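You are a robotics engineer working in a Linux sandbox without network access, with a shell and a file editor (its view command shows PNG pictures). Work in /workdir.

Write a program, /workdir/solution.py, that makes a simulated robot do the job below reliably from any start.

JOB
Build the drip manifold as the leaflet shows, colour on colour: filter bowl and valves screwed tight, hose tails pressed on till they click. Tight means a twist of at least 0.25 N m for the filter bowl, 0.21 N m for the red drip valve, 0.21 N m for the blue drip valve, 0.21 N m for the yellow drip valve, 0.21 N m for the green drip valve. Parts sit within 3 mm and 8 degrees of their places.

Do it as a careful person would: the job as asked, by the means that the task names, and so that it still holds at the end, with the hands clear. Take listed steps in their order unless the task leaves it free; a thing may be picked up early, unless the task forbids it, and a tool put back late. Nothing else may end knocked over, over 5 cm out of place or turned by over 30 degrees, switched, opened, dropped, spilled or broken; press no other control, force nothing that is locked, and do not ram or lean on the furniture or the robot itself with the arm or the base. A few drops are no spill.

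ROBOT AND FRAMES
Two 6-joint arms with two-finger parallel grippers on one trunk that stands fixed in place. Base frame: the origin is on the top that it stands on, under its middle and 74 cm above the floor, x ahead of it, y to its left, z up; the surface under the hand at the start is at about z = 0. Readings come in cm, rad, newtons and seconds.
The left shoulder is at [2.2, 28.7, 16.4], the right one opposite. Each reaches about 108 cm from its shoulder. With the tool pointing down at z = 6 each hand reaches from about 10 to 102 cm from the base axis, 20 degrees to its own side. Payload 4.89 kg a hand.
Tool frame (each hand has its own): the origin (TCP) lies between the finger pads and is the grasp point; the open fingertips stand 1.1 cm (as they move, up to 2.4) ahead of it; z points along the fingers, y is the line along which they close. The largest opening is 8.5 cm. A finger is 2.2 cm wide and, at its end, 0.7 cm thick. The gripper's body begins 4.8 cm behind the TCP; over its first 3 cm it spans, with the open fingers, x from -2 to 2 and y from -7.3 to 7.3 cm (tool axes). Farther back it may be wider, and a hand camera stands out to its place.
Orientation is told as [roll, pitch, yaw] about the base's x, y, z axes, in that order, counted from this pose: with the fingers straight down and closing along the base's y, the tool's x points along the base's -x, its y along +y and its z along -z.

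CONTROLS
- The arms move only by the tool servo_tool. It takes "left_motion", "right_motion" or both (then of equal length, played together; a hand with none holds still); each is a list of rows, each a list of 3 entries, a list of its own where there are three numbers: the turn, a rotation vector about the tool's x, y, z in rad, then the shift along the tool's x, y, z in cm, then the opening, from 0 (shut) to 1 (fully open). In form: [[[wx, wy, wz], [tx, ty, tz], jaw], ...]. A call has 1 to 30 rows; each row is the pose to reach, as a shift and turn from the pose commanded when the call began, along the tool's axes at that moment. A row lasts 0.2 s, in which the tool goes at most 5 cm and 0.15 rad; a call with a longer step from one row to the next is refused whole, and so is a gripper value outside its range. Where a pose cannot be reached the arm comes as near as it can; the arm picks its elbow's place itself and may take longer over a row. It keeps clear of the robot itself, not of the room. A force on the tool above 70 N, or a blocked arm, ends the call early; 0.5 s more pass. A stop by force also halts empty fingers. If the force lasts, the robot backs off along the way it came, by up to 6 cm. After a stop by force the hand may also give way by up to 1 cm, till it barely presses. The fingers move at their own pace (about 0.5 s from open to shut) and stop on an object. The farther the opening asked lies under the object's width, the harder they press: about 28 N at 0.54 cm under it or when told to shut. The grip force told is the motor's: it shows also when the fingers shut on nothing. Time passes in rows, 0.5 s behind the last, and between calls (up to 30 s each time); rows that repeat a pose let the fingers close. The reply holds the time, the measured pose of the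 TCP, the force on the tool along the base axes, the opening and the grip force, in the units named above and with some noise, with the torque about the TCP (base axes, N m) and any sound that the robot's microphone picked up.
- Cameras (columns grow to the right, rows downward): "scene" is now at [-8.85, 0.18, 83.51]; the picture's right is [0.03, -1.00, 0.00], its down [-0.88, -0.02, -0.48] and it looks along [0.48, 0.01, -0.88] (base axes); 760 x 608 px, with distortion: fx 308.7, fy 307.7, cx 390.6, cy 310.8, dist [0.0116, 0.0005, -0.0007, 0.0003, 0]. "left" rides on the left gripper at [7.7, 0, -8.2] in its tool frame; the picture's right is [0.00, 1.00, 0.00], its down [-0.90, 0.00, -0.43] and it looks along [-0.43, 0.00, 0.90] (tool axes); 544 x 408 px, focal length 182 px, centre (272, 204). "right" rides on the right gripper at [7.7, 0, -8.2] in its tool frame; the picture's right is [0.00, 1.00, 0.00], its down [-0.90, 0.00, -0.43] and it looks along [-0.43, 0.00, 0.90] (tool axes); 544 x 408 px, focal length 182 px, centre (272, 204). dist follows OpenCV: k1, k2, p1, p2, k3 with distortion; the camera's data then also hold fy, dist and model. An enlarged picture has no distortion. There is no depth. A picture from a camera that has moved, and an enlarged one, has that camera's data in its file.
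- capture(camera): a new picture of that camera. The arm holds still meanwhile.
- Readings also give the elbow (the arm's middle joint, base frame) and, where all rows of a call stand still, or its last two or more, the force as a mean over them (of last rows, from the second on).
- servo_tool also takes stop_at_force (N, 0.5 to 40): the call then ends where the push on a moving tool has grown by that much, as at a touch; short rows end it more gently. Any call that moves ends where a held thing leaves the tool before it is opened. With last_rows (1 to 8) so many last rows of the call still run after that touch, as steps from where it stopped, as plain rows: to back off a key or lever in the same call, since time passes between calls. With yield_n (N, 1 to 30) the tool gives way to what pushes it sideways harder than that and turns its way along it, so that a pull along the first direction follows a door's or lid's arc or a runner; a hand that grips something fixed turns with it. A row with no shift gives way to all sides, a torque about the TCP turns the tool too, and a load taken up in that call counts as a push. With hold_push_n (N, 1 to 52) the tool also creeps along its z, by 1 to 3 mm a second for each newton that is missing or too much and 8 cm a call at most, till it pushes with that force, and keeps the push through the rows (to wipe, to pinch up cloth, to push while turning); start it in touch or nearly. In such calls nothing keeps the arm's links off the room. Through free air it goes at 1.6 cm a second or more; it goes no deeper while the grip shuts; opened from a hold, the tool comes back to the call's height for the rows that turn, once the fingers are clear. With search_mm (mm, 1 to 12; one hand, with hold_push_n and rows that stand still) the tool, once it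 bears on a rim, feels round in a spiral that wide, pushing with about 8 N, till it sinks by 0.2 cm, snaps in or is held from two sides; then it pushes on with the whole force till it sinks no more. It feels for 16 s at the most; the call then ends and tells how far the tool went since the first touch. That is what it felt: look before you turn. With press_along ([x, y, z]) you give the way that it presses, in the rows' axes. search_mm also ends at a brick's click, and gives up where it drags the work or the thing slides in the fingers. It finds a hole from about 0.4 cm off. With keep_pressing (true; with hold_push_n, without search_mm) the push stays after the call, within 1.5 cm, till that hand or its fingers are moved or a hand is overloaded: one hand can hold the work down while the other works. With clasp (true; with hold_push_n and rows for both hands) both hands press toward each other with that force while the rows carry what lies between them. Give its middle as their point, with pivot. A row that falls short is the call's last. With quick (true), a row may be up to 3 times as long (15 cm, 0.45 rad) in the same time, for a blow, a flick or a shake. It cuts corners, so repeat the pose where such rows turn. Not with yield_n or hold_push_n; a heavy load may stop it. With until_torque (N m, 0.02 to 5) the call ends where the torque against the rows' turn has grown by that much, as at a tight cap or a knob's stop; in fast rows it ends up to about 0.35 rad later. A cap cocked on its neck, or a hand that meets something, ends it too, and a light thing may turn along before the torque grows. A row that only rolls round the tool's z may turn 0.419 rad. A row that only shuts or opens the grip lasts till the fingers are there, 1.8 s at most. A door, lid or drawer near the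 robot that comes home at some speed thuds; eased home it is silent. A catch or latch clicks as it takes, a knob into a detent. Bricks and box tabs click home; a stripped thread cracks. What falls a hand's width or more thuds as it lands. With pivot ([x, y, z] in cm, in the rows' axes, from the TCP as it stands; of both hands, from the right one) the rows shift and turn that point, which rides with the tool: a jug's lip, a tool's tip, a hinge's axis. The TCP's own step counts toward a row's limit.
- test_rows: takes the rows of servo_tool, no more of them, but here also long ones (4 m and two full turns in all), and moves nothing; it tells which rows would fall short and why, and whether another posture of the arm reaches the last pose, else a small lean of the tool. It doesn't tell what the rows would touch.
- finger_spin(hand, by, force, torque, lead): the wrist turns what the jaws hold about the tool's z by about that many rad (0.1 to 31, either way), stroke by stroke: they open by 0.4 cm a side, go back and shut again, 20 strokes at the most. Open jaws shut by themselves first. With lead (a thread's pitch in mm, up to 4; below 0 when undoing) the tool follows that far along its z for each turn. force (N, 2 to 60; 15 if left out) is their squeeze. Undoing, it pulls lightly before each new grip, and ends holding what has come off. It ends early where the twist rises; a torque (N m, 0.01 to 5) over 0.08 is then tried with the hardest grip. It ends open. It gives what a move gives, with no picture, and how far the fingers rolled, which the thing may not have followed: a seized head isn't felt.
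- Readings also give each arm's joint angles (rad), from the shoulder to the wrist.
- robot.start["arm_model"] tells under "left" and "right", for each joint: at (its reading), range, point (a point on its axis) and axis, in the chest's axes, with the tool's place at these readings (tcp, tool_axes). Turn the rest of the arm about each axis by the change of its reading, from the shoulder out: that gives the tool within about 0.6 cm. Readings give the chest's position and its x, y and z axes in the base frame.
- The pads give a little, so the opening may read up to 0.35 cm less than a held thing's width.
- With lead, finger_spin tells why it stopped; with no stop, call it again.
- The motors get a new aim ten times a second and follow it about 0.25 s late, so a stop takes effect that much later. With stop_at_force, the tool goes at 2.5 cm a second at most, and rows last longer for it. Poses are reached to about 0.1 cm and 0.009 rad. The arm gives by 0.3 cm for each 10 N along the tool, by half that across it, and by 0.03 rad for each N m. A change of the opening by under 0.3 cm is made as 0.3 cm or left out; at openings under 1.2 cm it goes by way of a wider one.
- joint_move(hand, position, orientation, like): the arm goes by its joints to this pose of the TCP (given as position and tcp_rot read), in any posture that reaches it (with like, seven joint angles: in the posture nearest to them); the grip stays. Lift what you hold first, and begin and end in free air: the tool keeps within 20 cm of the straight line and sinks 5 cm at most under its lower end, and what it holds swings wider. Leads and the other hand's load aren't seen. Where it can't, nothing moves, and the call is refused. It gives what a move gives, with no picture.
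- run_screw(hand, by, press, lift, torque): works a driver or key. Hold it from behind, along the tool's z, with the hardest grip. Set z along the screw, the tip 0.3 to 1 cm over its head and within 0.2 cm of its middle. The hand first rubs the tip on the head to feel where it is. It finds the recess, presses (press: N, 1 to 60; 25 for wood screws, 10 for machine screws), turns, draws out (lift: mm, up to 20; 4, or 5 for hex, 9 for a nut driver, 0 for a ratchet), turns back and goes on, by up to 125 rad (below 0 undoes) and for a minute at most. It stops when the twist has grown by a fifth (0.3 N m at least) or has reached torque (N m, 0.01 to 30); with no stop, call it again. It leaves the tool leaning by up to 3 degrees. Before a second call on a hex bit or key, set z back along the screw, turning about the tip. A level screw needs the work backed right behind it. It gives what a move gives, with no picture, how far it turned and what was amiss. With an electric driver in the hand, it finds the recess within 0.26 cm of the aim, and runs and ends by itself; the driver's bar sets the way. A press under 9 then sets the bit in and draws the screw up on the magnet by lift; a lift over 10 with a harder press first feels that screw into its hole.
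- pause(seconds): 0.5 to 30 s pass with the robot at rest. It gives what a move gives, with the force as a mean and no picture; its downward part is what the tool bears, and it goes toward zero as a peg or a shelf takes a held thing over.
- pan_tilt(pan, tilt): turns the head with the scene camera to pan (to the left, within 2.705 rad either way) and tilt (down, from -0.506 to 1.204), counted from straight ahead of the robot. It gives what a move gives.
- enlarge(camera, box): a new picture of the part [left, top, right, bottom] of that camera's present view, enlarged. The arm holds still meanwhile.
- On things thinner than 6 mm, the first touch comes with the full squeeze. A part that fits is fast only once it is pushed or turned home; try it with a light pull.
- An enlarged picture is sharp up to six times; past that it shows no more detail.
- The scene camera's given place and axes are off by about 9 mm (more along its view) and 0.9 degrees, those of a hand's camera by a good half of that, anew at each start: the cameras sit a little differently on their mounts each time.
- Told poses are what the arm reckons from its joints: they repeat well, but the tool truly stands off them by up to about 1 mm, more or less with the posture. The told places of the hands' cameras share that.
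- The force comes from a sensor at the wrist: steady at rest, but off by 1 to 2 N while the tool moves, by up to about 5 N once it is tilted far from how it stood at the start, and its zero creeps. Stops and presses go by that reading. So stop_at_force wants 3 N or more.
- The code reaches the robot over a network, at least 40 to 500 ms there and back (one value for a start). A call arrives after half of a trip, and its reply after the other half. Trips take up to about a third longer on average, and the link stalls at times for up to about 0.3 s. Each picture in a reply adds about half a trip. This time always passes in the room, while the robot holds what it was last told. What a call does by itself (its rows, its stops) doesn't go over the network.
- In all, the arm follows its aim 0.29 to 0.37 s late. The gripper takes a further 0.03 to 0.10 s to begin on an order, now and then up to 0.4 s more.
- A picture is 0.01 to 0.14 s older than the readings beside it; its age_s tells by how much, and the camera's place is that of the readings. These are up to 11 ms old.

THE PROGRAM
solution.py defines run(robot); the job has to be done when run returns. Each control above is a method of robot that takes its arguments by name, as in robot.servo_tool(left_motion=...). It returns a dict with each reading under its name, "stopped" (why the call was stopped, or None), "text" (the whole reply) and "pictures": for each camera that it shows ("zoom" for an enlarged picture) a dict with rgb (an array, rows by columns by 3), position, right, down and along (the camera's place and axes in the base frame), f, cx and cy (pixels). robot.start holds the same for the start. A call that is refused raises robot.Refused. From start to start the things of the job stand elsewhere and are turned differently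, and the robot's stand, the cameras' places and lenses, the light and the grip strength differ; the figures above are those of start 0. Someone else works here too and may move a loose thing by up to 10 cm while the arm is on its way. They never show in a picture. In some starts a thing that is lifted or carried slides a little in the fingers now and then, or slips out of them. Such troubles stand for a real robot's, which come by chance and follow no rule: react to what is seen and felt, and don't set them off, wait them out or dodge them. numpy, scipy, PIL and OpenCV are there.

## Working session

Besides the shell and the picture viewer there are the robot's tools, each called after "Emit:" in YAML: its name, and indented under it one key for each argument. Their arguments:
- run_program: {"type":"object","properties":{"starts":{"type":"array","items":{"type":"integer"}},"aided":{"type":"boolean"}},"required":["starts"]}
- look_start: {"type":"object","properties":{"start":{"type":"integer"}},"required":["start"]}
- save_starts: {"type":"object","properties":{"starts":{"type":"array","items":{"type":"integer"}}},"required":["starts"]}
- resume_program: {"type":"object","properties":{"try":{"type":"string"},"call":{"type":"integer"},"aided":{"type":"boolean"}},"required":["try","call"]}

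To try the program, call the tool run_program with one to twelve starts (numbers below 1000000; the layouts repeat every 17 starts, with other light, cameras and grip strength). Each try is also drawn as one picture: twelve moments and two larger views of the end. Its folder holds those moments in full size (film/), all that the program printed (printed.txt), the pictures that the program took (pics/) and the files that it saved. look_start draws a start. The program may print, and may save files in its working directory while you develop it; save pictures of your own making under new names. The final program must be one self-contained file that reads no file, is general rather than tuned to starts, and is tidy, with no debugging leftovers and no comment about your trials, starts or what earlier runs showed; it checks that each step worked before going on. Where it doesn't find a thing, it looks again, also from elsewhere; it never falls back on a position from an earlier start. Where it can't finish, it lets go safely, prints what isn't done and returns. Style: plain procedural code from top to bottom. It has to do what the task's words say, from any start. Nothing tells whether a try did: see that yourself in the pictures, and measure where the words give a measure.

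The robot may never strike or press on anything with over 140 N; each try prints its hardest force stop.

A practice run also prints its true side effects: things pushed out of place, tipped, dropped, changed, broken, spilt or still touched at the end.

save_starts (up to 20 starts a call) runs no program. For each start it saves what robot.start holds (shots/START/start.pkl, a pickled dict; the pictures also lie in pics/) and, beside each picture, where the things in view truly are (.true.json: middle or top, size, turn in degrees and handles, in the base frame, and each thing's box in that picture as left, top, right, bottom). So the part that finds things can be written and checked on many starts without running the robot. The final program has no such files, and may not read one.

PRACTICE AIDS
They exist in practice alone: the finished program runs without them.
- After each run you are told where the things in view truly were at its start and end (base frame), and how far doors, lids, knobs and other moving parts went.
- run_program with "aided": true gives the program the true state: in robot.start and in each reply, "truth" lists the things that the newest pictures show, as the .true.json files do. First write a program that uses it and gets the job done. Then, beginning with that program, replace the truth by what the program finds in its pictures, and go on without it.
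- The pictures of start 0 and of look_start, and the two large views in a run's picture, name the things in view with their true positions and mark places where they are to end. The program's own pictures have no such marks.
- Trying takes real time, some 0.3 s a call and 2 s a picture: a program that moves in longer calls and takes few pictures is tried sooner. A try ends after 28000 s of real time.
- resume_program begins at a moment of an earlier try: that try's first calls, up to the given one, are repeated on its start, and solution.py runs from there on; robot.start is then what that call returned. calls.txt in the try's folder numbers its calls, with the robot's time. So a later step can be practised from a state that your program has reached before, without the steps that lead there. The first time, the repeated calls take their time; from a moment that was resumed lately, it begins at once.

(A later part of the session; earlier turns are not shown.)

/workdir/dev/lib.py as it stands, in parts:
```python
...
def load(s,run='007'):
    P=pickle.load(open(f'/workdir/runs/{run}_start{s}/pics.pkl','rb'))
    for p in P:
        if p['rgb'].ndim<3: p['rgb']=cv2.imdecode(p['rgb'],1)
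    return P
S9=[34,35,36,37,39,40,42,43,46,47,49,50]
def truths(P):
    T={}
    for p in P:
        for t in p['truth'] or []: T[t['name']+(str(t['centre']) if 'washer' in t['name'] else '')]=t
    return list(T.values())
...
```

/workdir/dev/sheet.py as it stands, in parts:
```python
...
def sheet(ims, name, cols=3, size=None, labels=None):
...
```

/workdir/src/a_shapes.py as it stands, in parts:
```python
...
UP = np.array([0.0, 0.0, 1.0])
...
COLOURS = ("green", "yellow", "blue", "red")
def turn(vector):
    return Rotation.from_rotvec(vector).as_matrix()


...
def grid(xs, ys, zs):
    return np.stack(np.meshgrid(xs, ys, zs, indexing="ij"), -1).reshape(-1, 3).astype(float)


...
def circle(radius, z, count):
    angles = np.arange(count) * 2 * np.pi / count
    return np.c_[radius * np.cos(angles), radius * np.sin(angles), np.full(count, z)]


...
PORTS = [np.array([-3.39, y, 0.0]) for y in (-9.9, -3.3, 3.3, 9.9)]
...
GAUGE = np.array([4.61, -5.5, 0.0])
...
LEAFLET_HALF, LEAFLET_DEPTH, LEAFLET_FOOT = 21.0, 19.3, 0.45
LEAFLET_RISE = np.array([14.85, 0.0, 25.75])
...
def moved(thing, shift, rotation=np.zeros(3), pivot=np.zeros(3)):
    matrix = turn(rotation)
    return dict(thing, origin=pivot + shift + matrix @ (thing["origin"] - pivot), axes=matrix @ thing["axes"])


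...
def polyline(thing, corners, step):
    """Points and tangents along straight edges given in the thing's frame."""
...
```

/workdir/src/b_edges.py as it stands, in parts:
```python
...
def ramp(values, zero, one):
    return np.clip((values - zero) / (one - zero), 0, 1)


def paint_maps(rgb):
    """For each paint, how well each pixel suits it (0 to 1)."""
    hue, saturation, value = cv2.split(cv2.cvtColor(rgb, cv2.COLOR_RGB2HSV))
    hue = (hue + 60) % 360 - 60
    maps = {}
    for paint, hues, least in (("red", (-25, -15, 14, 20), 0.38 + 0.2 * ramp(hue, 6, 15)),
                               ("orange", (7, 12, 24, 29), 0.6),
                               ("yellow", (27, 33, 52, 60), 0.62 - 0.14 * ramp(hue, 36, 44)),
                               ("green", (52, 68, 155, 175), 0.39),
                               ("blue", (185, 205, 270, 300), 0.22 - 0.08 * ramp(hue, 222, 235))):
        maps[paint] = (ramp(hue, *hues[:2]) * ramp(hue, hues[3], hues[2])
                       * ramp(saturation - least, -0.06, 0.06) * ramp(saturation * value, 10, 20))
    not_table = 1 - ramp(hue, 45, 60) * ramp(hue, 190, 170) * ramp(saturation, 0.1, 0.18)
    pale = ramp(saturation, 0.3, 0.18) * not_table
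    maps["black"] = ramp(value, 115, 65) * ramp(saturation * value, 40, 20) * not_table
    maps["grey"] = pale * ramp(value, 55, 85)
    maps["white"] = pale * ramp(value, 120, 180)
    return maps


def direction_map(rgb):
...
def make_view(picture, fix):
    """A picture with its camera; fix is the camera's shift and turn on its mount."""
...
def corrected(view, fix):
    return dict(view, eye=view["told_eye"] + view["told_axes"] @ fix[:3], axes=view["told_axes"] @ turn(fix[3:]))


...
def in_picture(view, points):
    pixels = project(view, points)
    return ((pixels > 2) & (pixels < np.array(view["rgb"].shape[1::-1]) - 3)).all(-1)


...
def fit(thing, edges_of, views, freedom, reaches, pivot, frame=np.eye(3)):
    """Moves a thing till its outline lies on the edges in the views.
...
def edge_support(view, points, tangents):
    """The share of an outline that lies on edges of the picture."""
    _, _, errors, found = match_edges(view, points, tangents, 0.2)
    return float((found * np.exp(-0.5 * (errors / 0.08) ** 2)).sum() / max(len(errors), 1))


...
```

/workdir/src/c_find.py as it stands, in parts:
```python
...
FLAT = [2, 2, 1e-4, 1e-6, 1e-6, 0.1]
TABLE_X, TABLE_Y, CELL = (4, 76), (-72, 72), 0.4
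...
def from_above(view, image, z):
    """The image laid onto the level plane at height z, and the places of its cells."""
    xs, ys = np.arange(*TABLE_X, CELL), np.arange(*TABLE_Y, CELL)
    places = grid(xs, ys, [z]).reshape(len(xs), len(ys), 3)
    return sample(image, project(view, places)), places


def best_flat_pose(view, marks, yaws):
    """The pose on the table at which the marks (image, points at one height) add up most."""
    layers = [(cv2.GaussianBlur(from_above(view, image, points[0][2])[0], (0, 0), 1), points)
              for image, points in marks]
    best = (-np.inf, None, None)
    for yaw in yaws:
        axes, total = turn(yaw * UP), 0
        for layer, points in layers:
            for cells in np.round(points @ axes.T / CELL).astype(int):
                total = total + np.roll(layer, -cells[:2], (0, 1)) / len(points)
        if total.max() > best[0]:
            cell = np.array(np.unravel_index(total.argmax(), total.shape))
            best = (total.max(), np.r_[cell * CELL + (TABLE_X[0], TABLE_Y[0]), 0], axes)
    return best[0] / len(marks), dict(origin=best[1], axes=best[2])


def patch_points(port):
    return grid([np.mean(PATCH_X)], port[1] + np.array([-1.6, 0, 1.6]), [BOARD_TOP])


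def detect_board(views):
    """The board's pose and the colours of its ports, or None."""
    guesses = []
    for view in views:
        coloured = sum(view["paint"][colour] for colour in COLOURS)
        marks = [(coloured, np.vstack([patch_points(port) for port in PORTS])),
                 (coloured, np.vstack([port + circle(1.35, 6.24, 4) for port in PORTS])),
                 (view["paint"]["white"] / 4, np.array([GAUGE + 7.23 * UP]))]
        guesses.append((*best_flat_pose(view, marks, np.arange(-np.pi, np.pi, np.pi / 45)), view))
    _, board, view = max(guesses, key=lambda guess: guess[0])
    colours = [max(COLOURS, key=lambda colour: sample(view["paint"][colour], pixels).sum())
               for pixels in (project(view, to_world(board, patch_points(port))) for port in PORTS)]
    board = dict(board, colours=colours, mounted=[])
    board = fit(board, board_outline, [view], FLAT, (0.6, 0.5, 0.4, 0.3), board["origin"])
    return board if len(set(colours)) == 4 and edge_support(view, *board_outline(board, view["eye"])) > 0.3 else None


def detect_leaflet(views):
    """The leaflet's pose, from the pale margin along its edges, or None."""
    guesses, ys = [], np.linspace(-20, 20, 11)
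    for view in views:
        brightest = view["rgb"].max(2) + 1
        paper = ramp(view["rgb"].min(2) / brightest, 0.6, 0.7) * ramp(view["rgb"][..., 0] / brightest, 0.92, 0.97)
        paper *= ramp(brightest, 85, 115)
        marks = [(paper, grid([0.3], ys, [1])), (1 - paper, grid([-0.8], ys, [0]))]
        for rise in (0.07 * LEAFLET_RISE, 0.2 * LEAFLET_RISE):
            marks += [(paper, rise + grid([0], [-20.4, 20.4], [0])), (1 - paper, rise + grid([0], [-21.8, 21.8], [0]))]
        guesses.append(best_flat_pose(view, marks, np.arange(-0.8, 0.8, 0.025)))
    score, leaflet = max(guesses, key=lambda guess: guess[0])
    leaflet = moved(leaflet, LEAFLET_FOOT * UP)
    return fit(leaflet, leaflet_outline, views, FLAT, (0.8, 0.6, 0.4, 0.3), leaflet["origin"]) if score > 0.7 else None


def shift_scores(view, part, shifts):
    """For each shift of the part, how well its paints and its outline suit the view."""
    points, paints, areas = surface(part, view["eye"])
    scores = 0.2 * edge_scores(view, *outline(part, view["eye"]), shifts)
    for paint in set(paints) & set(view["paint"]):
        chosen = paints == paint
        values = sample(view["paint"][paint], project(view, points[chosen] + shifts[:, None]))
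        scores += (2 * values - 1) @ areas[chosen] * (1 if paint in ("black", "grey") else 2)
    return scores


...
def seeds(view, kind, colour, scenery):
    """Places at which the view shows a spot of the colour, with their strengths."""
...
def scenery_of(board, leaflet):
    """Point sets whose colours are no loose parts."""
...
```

View /workdir/start0/pics/000_scene.png

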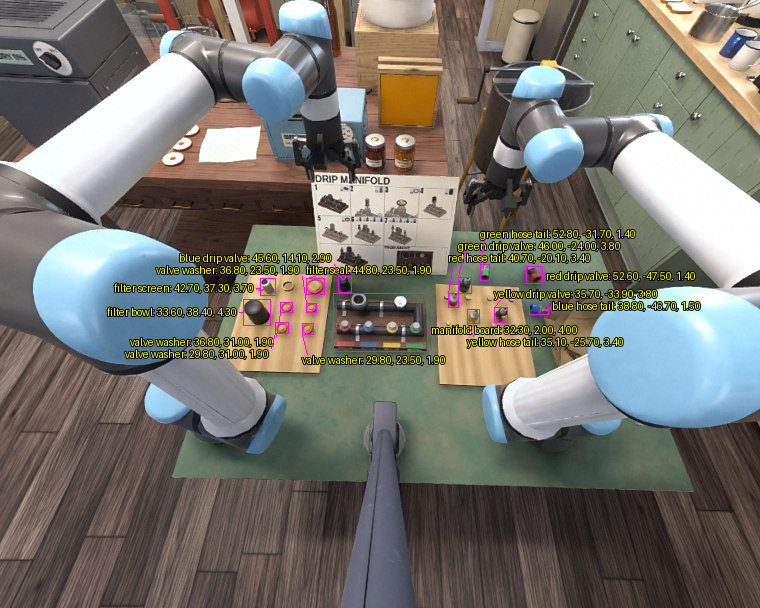

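```bash
cd /workdir && python3 - <<'E'
import re
cur=None
for l in open('layouts.txt'):
    if l.startswith('=='):
        print(); print(l.split()[2],end=': '); continue
    m=re.match(r'\s+(.*?)\s+\[(.*?)\] \[.*?\] (\S+) (\S+)',l)
    if not m: continue
    n,c,y,t=m.groups()
    if 'washer' in n or 'seal' in n: continue
    w=n.split(); nm=(w[0][0]+w[-1][0]) if len(w)==3 else w[-1][:4]
    c=[float(v) for v in c.split(',')]
    print(f"{nm}({c[0]:.0f},{c[1]:.0f},{c[2]:.1f}"+(f";y{float(y):.0f},t{t}" if int(t) else "")+")",end=' ')
E
cat > dev/v9.py <<'E'
from lib import *
s=int(sys.argv[1]); P=load(s,'009')[:12]
sheet([p['rgb'] for p in P],'a',4,(490,368))
E
cd /workdir && python3 dev/v9.py 47; cat dev/sheet.py
```

```text
0: boar(32,2,4.0) scre(43,37,3.7) bowl(34,38,4.3) rv(53,-48,1.4;y114,t97) rt(41,-20,3.4) bv(46,14,2.9) bt(39,-47,1.5;y-9,t90) yv(36,-34,3.8) yt(35,-26,3.4) gv(46,-24,3.8) gt(53,-32,1.4;y-99,t90) 
1: boar(32,12,4.0) scre(42,52,3.7) bowl(51,57,3.8;y8,t11) rv(52,-37,1.5;y-165,t96) rt(32,-12,3.4) bv(46,3,2.9) bt(44,-24,3.4) yv(42,-36,1.4;y16,t96) yt(40,-6,3.4) gv(57,-23,1.4;y135,t97) gt(33,-22,3.4) 
2: boar(32,2,4.0) scre(49,34,3.7) bowl(41,47,4.0;y179,t15) rv(44,-30,3.8) rt(28,-25,3.4) bv(48,3,2.9) bt(30,-40,3.4) yv(48,-37,3.8) yt(43,-24,3.4) gv(39,-41,3.8) gt(42,-35,3.4) 
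3: boar(32,12,4.0) scre(50,55,3.7) bowl(36,51,4.3) rv(56,-25,1.5;y-140,t96) rt(30,-17,3.4) bv(46,12,2.9) bt(34,-25,3.4) yv(43,-30,3.8) yt(36,-11,3.4) gv(56,-17,1.4;y89,t96) gt(37,-19,3.4) 
4: boar(32,3,4.0) scre(42,36,3.7) bowl(50,47,3.9;y-15,t12) rv(38,-39,3.8) rt(29,-26,3.4) bv(46,-2,2.9) bt(37,-33,3.4) yv(57,-39,1.4;y58,t97) yt(39,-21,3.4) gv(45,-25,3.8) gt(56,-24,1.3;y-41,t104) 
5: boar(39,13,4.0) scre(37,47,3.7) bowl(38,55,4.3) rv(31,-23,3.8) rt(34,-12,3.4) bv(45,-8,3.8) bt(44,-19,3.4) yv(41,-35,1.4;y6,t96) yt(37,-7,3.4) gv(55,-18,1.7;y107,t90) gt(33,-36,1.6;y-179,t86) 
6: boar(32,13,4.0) scre(51,43,2.8) rv(46,-11,3.8) rt(41,-16,3.4) bv(46,1,2.9) bt(34,-36,1.5;y-10,t87) yv(56,-20,1.4;y62,t97) yt(29,-16,3.4) gv(59,-11,1.4;y42,t98) gt(42,-24,3.4) leaf(62,11,13.3) 
7: boar(32,2,4.0) scre(49,33,3.7) bowl(38,41,4.3) rv(54,-24,1.4;y81,t96) rt(38,-24,3.4) bv(48,-6,2.9) bt(55,-38,1.3;y96,t104) yv(31,-37,3.8) yt(29,-17,3.4) gv(39,-37,3.8) gt(38,-31,3.4) 
8: boar(32,12,4.0) scre(49,40,3.7) bowl(34,55,4.3) rv(42,-23,3.8) rt(29,-13,3.4) bv(48,-7,3.8) bt(55,-23,1.5;y84,t90) yv(50,-38,1.4;y-36,t97) yt(39,-6,3.4) gv(42,-17,3.8) gt(36,-37,1.4;y18,t90) 
9: boar(32,2,4.0) scre(31,42,3.7) bowl(46,47,4.1;y12,t19) rv(43,-30,3.8) rt(37,-26,3.4) bv(48,-19,3.8) bt(30,-28,3.4) yv(47,-41,3.8) yt(34,-21,3.4) gv(34,-34,3.8) gt(56,-27,2.5) 
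10: boar(32,12,4.0) scre(38,51,3.7) bowl(45,57,4.0;y109,t17) rv(48,-21,3.8) rt(39,-10,3.4) bv(48,-5,3.8) bt(30,-28,3.4) yv(56,-31,1.7;y85,t87) yt(30,-8,3.4) gv(45,-15,3.8) gt(38,-22,3.4) 
11: boar(32,2,4.0) scre(42,34,3.7) bowl(46,47,4.0;y91,t14) rv(32,-32,3.8) rt(30,-25,3.4) bv(48,-10,2.9) bt(47,-21,3.4) yv(46,-40,3.8) yt(30,-19,3.4) gv(55,-28,1.5;y-105,t97) gt(38,-28,3.4) 
12: boar(32,3,4.0) scre(51,43,2.8) bowl(52,35,3.9;y-72,t13) rv(33,-29,3.8) rt(30,-18,3.4) bv(44,-8,1.4;y157,t97) bt(32,-41,3.4) yv(45,-48,1.4;y24,t97) yt(41,-20,3.4) gv(38,-39,3.8) gt(40,-28,3.4) 
13: boar(32,2,4.0) scre(32,39,3.7) bowl(51,39,4.0;y68,t15) rv(39,-32,3.8) rt(40,-17,3.4) bv(46,-9,1.4;y-130,t96) bt(38,-46,1.4;y4,t90) yv(56,-41,1.4;y114,t96) yt(30,-15,3.4) gv(55,-31,1.5;y-123,t96) gt(32,-31,3.4) 
14: boar(32,12,4.0) scre(49,40,3.7) rv(46,-18,3.8) rt(32,-16,3.4) bv(48,-9,3.8) bt(38,-21,3.4) yv(42,-31,3.8) yt(39,-8,3.4) gv(31,-27,3.8) gt(48,-28,3.4) import numpy as np, cv2
def sheet(ims, name, cols=3, size=None, labels=None):
    out=[]
    size = size or ims[0].shape[1::-1]
    for i,im in enumerate(ims):
        im=np.ascontiguousarray(im)
        if im.ndim==2: im=cv2.cvtColor(im,cv2.COLOR_GRAY2RGB)
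        im=cv2.resize(im,tuple(size),interpolation=cv2.INTER_AREA)
        cv2.putText(im,str(labels[i] if labels else i),(5,18),0,0.55,(255,0,255),2)
        out.append(im)
    while len(out)%cols: out.append(out[0]*0)
    g=np.vstack([np.hstack(out[i:i+cols]) for i in range(0,len(out),cols)])
    cv2.imwrite('/workdir/pics/'+name+'.png',g[...,::-1])
```

View /workdir/pics/a.png

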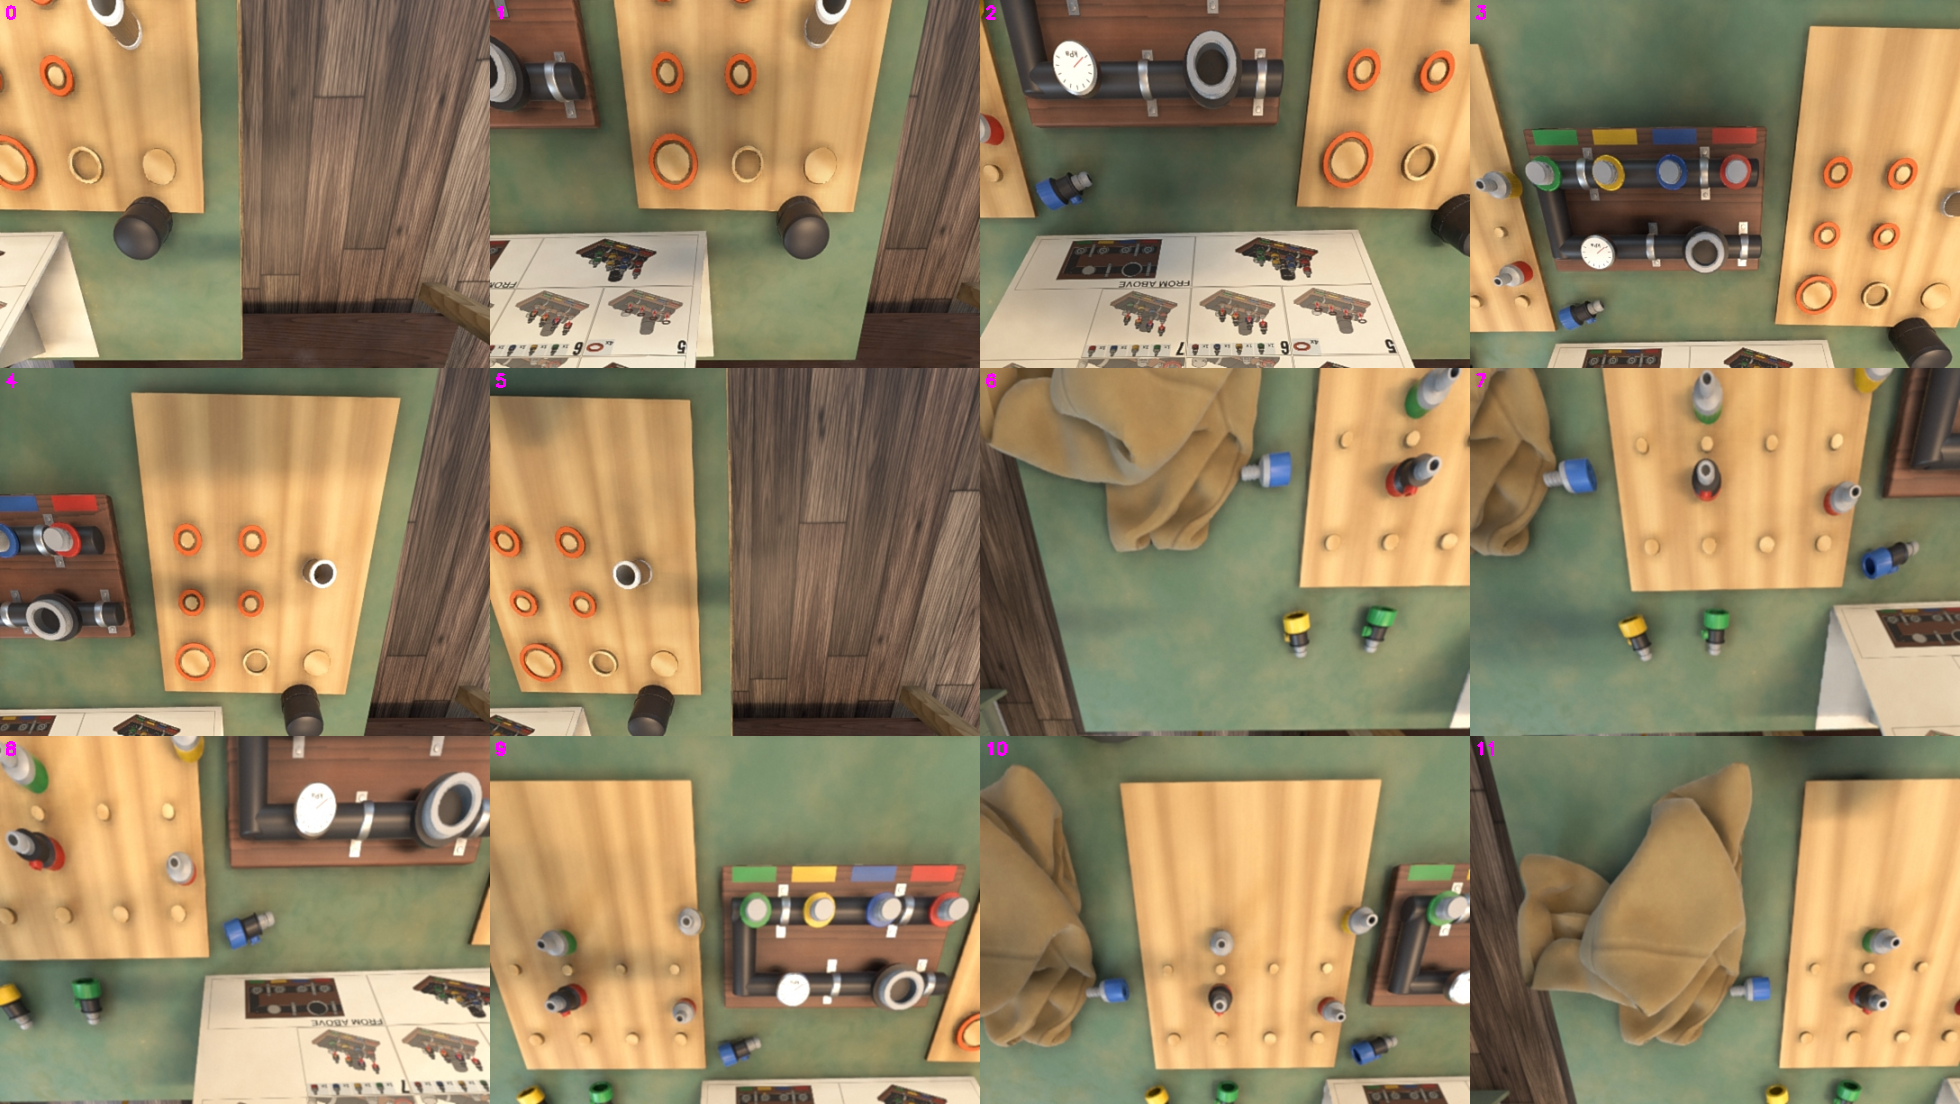

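```bash
cd /workdir && python3 - <<'E'
import re
p='src/c_find.py'; s=open(p).read()
a=s.index('def best_flat_pose'); b=s.index('def patch_points')
s=s[:a]+'''def best_flat_pose(views, marks, yaws):
    """The pose on the table at which the marks (paints, weight, points at one height) add up most."""
    layers = []
    for paints, weight, points in marks:
        layer = sum(from_above(view, 2 * sum(view["paint"][paint] for paint in paints) - 1, points[0][2])[0]
                    for view in views)
        layers.append((cv2.GaussianBlur(np.clip(layer, -1, 1), (0, 0), 1) * weight / len(points), points))
    best = (-np.inf, None, None)
    for yaw in yaws:
        axes, total = turn(yaw * UP), 0
        for layer, points in layers:
            for cells in np.round(points @ axes.T / CELL).astype(int):
                total = total + np.roll(layer, -cells[:2], (0, 1))
        if total.max() > best[0]:
            cell = np.array(np.unravel_index(total.argmax(), total.shape))
            best = (total.max(), np.r_[cell * CELL + (TABLE_X[0], TABLE_Y[0]), 0], axes)
    return best[0] / len(marks), dict(origin=best[1], axes=best[2])


'''+s[b:]
a=s.index('    guesses = []\n    for view in views:\n        coloured'); b=s.index('    _, board, view = max(guesses')
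s=s[:a]+'''    marks = [(COLOURS, 1, np.vstack([patch_points(port) for port in PORTS])),
             (COLOURS, 1, np.vstack([port + circle(1.35, 6.24, 4) for port in PORTS])),
             (["white"], 0.25, np.array([GAUGE + 7.23 * UP]))]
    guesses = [(*best_flat_pose([view], marks, np.arange(-np.pi, np.pi, np.pi / 45)), view) for view in views]
'''+s[b:]
a=s.index('    guesses, ys = [], np.linspace(-20, 20, 11)'); b=s.index('def shift_scores')
s=s[:a]+'''    ys = np.linspace(-20, 20, 11)
    marks = [(["paper"], 1, grid([0.3], ys, [1])), (["paper"], -1, grid([-0.8], ys, [0]))]
    for rise in (0.07 * LEAFLET_RISE, 0.2 * LEAFLET_RISE):
        marks += [(["paper"], sign, rise + grid([0], [-y, y], [0])) for sign, y in ((1, 20.4), (-1, 21.8))]
    score, leaflet = best_flat_pose(views, marks, np.arange(-0.8, 0.8, 0.025))
    leaflet = moved(leaflet, LEAFLET_FOOT * UP)
    global SCORE; SCORE=score
    return fit(leaflet, leaflet_outline, views, FLAT, (0.8, 0.6, 0.4, 0.3), leaflet["origin"]) if score > 0.3 else None


'''+s[b:]
open(p,'w').write(s)
p='src/b_edges.py'; s=open(p).read()
s=s.replace('''    return maps

''','''    maps["paper"] = ramp(saturation, 0.38, 0.29) * ramp(rgb[..., 0] / (value + 1), 0.88, 0.95) * ramp(value, 85, 115)
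    return maps

''',1)
open(p,'w').write(s)
E
cat > dev/t7.py <<'E'
from lib import *
FIX=pickle.load(open('dev/fix9.pkl','rb'))
for s in S9:
    P=load(s,'009')[:12]; V=[make_view(p,FIX[s,p['cam']]) for p in P]; l=detect_leaflet(V); b=detect_board([corrected(v,np.zeros(6)) for v in V])
    t=[t for t in truths(P) if 'leaflet' in t['name']][0]
    print(s,round(SCORE,2),l and (l['origin'][:2],round(float(np.degrees(np.arctan2(l['axes'][1,0],l['axes'][0,0]))),1)),t['centre'],t['yaw'],b and b['origin']-FIX[s,'board']['origin'])
E
python3 dev/t7.py
```

```text
Traceback (most recent call last):
  File "/workdir/dev/t7.py", line 5, in <module>
    t=[t for t in truths(P) if 'leaflet' in t['name']][0]
      ~~~~~~~~~~~~~~~~~~~~~~~~~~~~~~~~~~~~~~~~~~~~~~~~^^^
IndexError: list index out of range
```

```bash
cd /workdir && sed -i "s/if 'leaflet' in t\['name'\]\]\[0\]/if 'leaflet' in t['name']]; t=t[0] if t else dict(centre=0,yaw=0)/" dev/t7.py && python3 dev/t7.py; ls runs/009_start47 runs/009_start47/*/ | head -40
```

```text
runs/009_start47:
calls.txt
film
film.png
log.txt
pics
pics.pkl
printed.txt
solution.py

runs/009_start47/film/:
00_0s.png
01_5s.png
02_16s.png
03_22s.png
04_28s.png
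05_40s.png
06_49s.png
07_62s.png
08_70s.png
09_78s.png
10_88s.png
11_88s.png

runs/009_start47/pics/:
000_left.json
000_left.png
000_right.json
000_right.png
000_scene.json
000_scene.png
009_zoom.json
009_zoom.png
012_zoom.json
012_zoom.png
016_zoom.json
016_zoom.png
019_zoom.json
019_zoom.png
023_zoom.jsonTraceback (most recent call last):
  File "/workdir/dev/t7.py", line 6, in <module>
    print(s,round(SCORE,2),l and (l['origin'][:2],round(float(np.degrees(np.arctan2(l['axes'][1,0],l['axes'][0,0]))),1)),t['centre'],t['yaw'],b and b['origin']-FIX[s,'board']['origin'])
                  ^^^^^
NameError: name 'SCORE' is not defined. Did you mean: 'SURE'?
```

```bash
cd /workdir && sed -i "s/round(SCORE,2)/round(sys.modules['lib'].SCORE,2)/" dev/t7.py && python3 dev/t7.py
```

```text
34 0.54 (array([ 51.677, -11.569]), -0.0) 0 0 [ 0.638 -0.077  0.   ]
35 0.53 (array([ 56.553, -24.657]), 13.9) 0 0 [ 0.79   0.143 -0.   ]
36 0.55 (array([ 56.035, -34.536]), 12.8) 0 0 [ 0.411 -0.205  0.   ]
37 0.53 (array([51.913, 15.95 ]), -0.1) 0 0 [ 0.383 -0.236 -0.   ]
39 0.63 (array([51.176, 35.209]), 3.9) 0 0 [0.145 0.148 0.   ]
40 0.47 (array([49.814, 64.758]), -3.7) [61.7, 11.2, 13.3] -91.0 [-0.606  1.115  0.   ]
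42 0.51 (array([37.688, 38.552]), -5.6) [61.9, 11.5, 13.3] -91.0 [-0.803  0.421  0.   ]
43 0.52 (array([50.778, 18.697]), 3.2) 0 0 [-0.614  0.199  0.   ]
46 0.57 (array([ 52.153, -10.606]), -0.9) 0 0 [0.523 0.327 0.   ]
47 0.52 (array([ 28.354, -12.03 ]), 5.4) 0 0 [-0.077  0.245  0.   ]
49 0.5 (array([51.514, 11.896]), -0.0) 0 0 [-0.25   0.122  0.   ]
50 0.54 (array([37.946, 38.437]), -5.8) 0 0 [-0.786 -0.814 -0.   ]
```

```bash
cd /workdir && cat > dev/t8.py <<'E'
from lib import *
FIX=pickle.load(open('dev/fix9.pkl','rb')); ims=[]
for s in (34,36,40,47,50):
    P=load(s,'009')[:12]; V=[make_view(p,FIX[s,p['cam']]) for p in P]
    for i in (1,8): ims+=[P[i]['rgb'],np.uint8(V[i]['paint']['paper']*255)]
sheet(ims,'a',4,(400,300))
E
python3 dev/t8.py
```

```text
(no output)
```

View /workdir/pics/a.png

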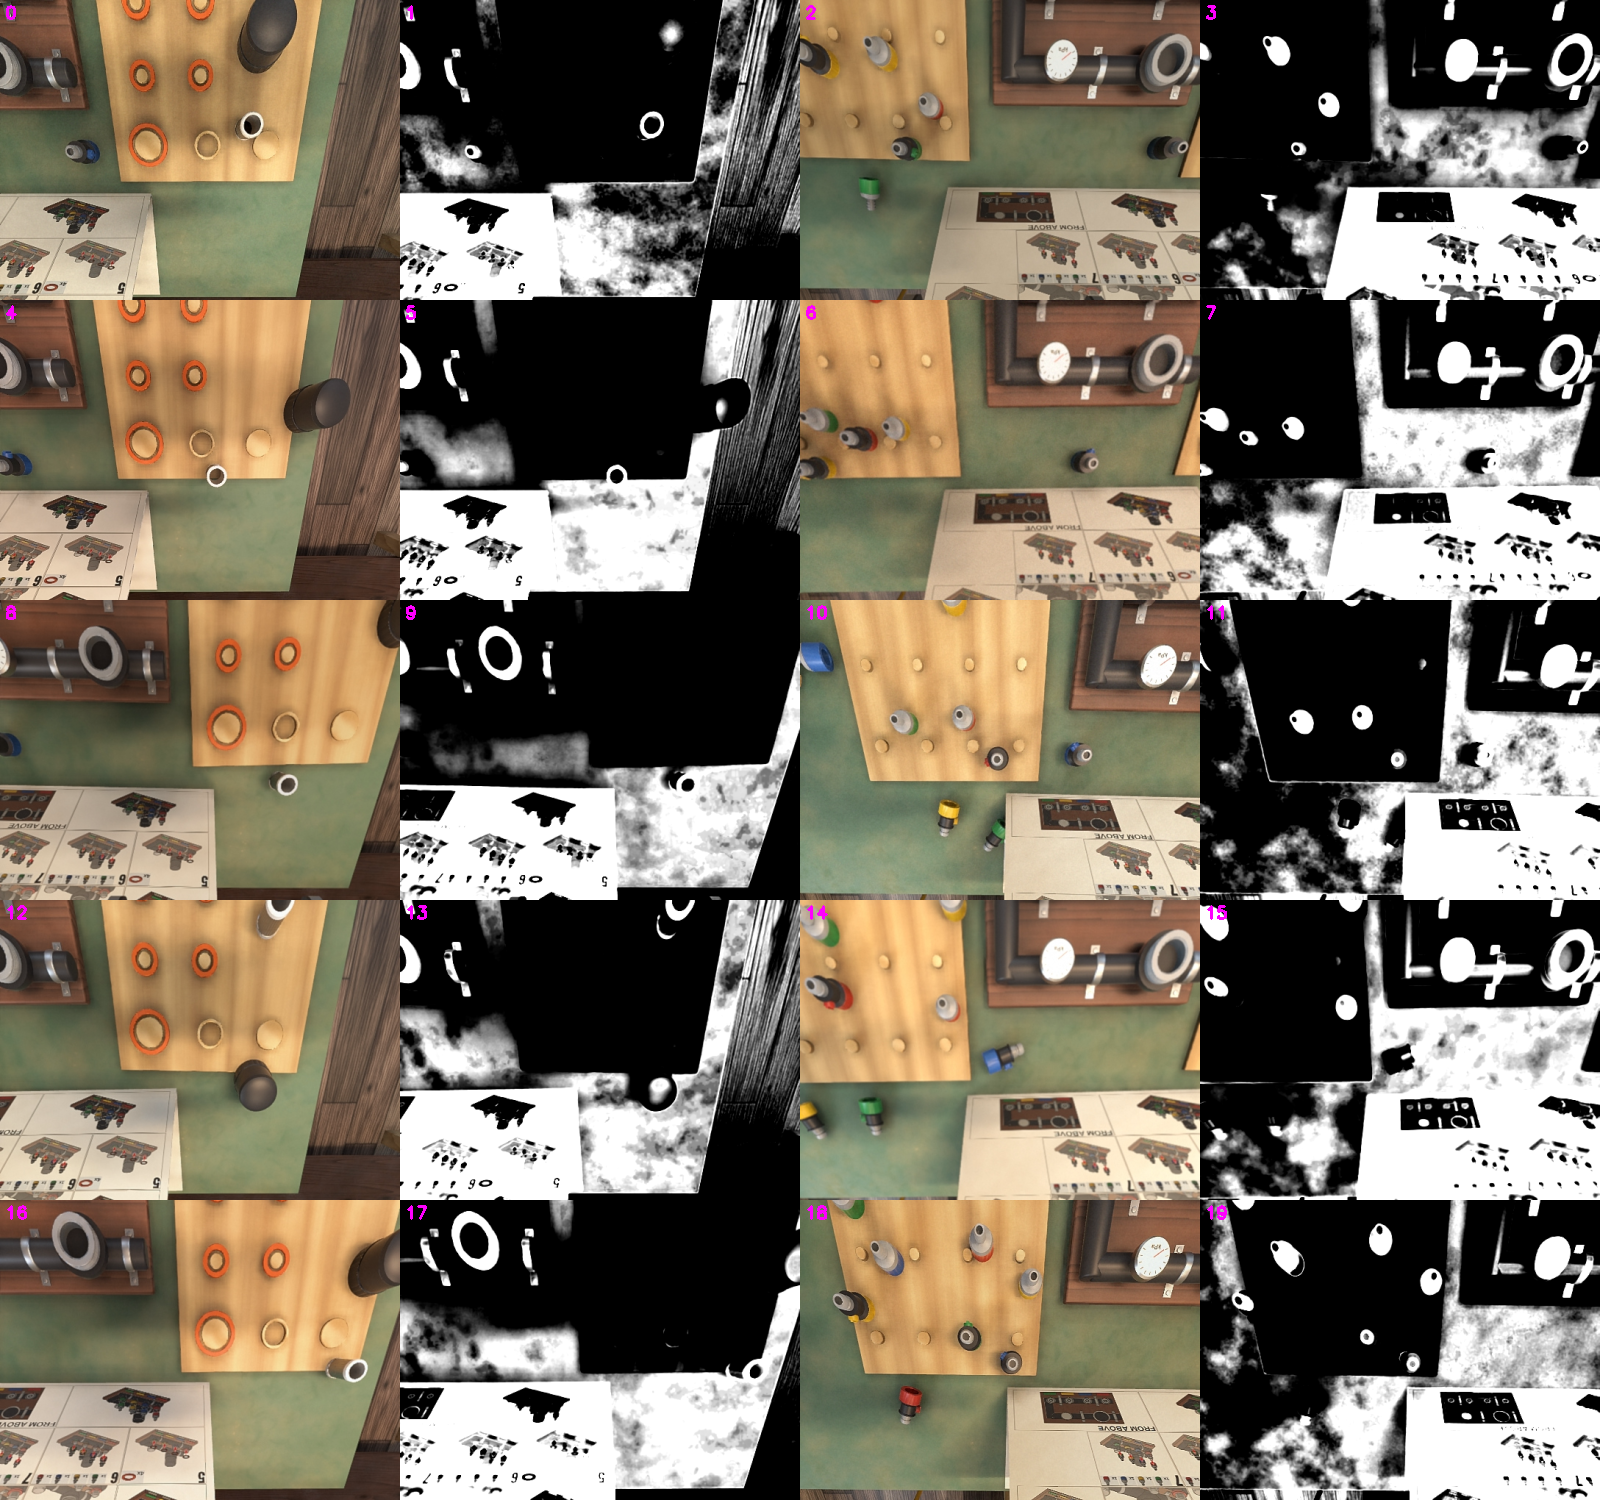

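```bash
cd /workdir && python3 - <<'E'
p='src/b_edges.py'; s=open(p).read()
s=s.replace('''ramp(saturation, 0.38, 0.29) * ramp(rgb[..., 0] / (value + 1), 0.88, 0.95) * ramp(value, 85, 115)''','''ramp(saturation, 0.38, 0.29) * ramp(value, 85, 115) * not_table''',1)
open(p,'w').write(s)
E
python3 dev/t7.py
```

```text
34 0.67 (array([51.675,  2.003]), 0.0) 0 0 [ 0.638 -0.077  0.   ]
35 0.61 (array([51.635, 11.923]), 0.0) 0 0 [ 0.79   0.143 -0.   ]
36 0.57 (array([51.637,  2.077]), -0.0) 0 0 [ 0.411 -0.205  0.   ]
37 0.7 (array([51.913, 15.951]), -0.1) 0 0 [ 0.383 -0.236 -0.   ]
39 0.7 (array([52.3 , 18.67]), 0.8) 0 0 [0.145 0.148 0.   ]
40 0.76 (array([52.002, 11.323]), -1.2) [61.7, 11.2, 13.3] -91.0 [-0.606  1.115  0.   ]
42 0.69 (array([52.26 , 11.547]), -0.7) [61.9, 11.5, 13.3] -91.0 [-0.803  0.421  0.   ]
43 0.6 (array([51.667,  2.138]), 0.0) 0 0 [-0.614  0.199  0.   ]
46 0.71 (array([52.375,  2.994]), -0.9) 0 0 [0.523 0.327 0.   ]
47 0.77 (array([51.834,  5.88 ]), 0.7) 0 0 [-0.077  0.245  0.   ]
49 0.75 (array([51.513, 11.897]), -0.0) 0 0 [-0.25   0.122  0.   ]
50 0.64 (array([51.771, 12.067]), 0.1) 0 0 [-0.786 -0.814 -0.   ]
```

```bash
cd /workdir && python3 - <<'E'
p='src/c_find.py'; s=open(p).read()
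a=s.index('    ys = np.linspace(-20, 20, 11)'); b=s.index('def shift_scores')
s=s[:a]+'''    guesses, ys = [(0.8, None)], np.linspace(-20, 20, 11)
    for paints in (["paper"], ["grey"], ["white"]):
        marks = [(paints, 1, grid([0.3], ys, [1])), (paints, -1, grid([-0.8], ys, [0]))]
        for rise in (0.07 * LEAFLET_RISE, 0.2 * LEAFLET_RISE):
            marks += [(paints, sign, rise + grid([0], [-y, y], [0])) for sign, y in ((1, 20.4), (-1, 21.8))]
        leaflet = moved(best_flat_pose(views, marks, np.arange(-0.8, 0.8, 0.025))[1], LEAFLET_FOOT * UP)
        leaflet = fit(leaflet, leaflet_outline, views, FLAT, (0.8, 0.6, 0.4, 0.3), leaflet["origin"])
        sides = [polyline(leaflet, [(0, y, 0), (0, y, 0) + 0.3 * LEAFLET_RISE], 0.5) for y in (-LEAFLET_HALF, LEAFLET_HALF)]
        guesses.append((sum(max(edge_support(view, *side) * in_picture(view, side[0]).mean() for view in views)
                            for side in sides), leaflet))
    global SCORE; SCORE=[round(float(g[0]),2) for g in guesses]
    return max(guesses, key=lambda guess: guess[0])[1]


'''+s[b:]
open(p,'w').write(s)
E
sed -i "s/round(sys.modules\['lib'\].SCORE,2)/sys.modules['lib'].SCORE/" dev/t7.py; python3 dev/t7.py
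cat > dev/t8.py <<'E'
from lib import *
FIX=pickle.load(open('dev/fix9.pkl','rb')); ims=[]
s=47
P=load(s,'009')[:12]; V=[make_view(p,FIX[s,p['cam']]) for p in P]; b=FIX[s,'board']; l=detect_leaflet(V); sc=scenery_of(b,l)
S=sorted(((st,pl,i) for i,v in enumerate(V) for st,pl,_ in seeds(v,'tail','red',sc)),key=lambda x:-x[0])
print(len(S)); print([(round(float(a),2),int(p[0]),int(p[1]),i) for a,p,i in S[:70]])
sheet([np.uint8(v['paint']['red']*255) for v in V],'a',4,(400,300))
E
python3 dev/t8.py
```

```text
34 [0.8, 1.88, 1.88, 0.81] (array([51.675,  2.003]), 0.0) 0 0 [ 0.638 -0.077  0.   ]
35 [0.8, 1.93, 1.93, 1.93] (array([51.635, 11.923]), 0.0) 0 0 [ 0.79   0.143 -0.   ]
36 [0.8, 1.89, 1.02, 0.29] (array([51.637,  2.077]), -0.0) 0 0 [ 0.411 -0.205  0.   ]
37 [0.8, 1.97, 1.97, 1.97] (array([51.913, 15.95 ]), -0.1) 0 0 [ 0.383 -0.236 -0.   ]
39 [0.8, 1.9, 1.9, 1.9] (array([52.3 , 18.67]), 0.8) 0 0 [0.145 0.148 0.   ]
40 [0.8, 1.91, 1.91, 1.91] (array([52.002, 11.323]), -1.2) [61.7, 11.2, 13.3] -91.0 [-0.606  1.115  0.   ]
42 [0.8, 1.95, 1.95, 1.95] (array([52.26 , 11.547]), -0.7) [61.9, 11.5, 13.3] -91.0 [-0.803  0.421  0.   ]
43 [0.8, 1.93, 1.93, 1.93] (array([51.667,  2.138]), 0.0) 0 0 [-0.614  0.199  0.   ]
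46 [0.8, 1.44, 1.45, 1.45] (array([52.374,  2.992]), -0.9) 0 0 [0.523 0.327 0.   ]
47 [0.8, 1.96, 1.96, 1.96] (array([51.835,  5.88 ]), 0.7) 0 0 [-0.077  0.245  0.   ]
49 [0.8, 1.95, 1.95, 1.95] (array([51.513, 11.897]), -0.0) 0 0 [-0.25   0.122  0.   ]
50 [0.8, 1.92, 1.92, 1.92] (array([51.771, 12.067]), 0.1) 0 0 [-0.786 -0.814 -0.   ]
36
[(0.27, 40, -15, 3), (0.27, 40, -15, 2), (0.22, 38, -29, 9), (0.21, 39, -30, 8), (0.19, 39, -32, 6), (0.14, 38, -32, 11), (0.13, 40, -31, 7), (0.1, 40, -17, 7), (0.1, 40, -17, 10), (0.09, 26, 11, 4), (0.08, 40, -18, 11), (0.06, 29, 11, 4), (0.06, 36, 30, 2), (0.05, 36, 31, 1), (0.05, 44, 21, 2), (0.05, 41, 23, 1), (0.04, 39, -15, 9), (0.04, 36, 32, 0), (0.04, 35, 24, 4), (0.04, 28, 12, 9), (0.04, 35, 30, 4), (0.04, 28, 23, 3), (0.04, 43, 21, 9), (0.04, 41, -15, 8), (0.04, 35, 23, 1), (0.03, 36, 23, 2), (0.03, 29, 32, 5), (0.03, 28, 24, 5), (0.03, 28, 30, 3), (0.03, 43, 26, 0), (0.03, 28, 24, 4), (0.03, 71, -11, 7), (0.03, 35, 32, 5), (0.02, 44, 26, 5), (0.02, 35, 24, 5), (0.02, 29, 31, 4)]
```

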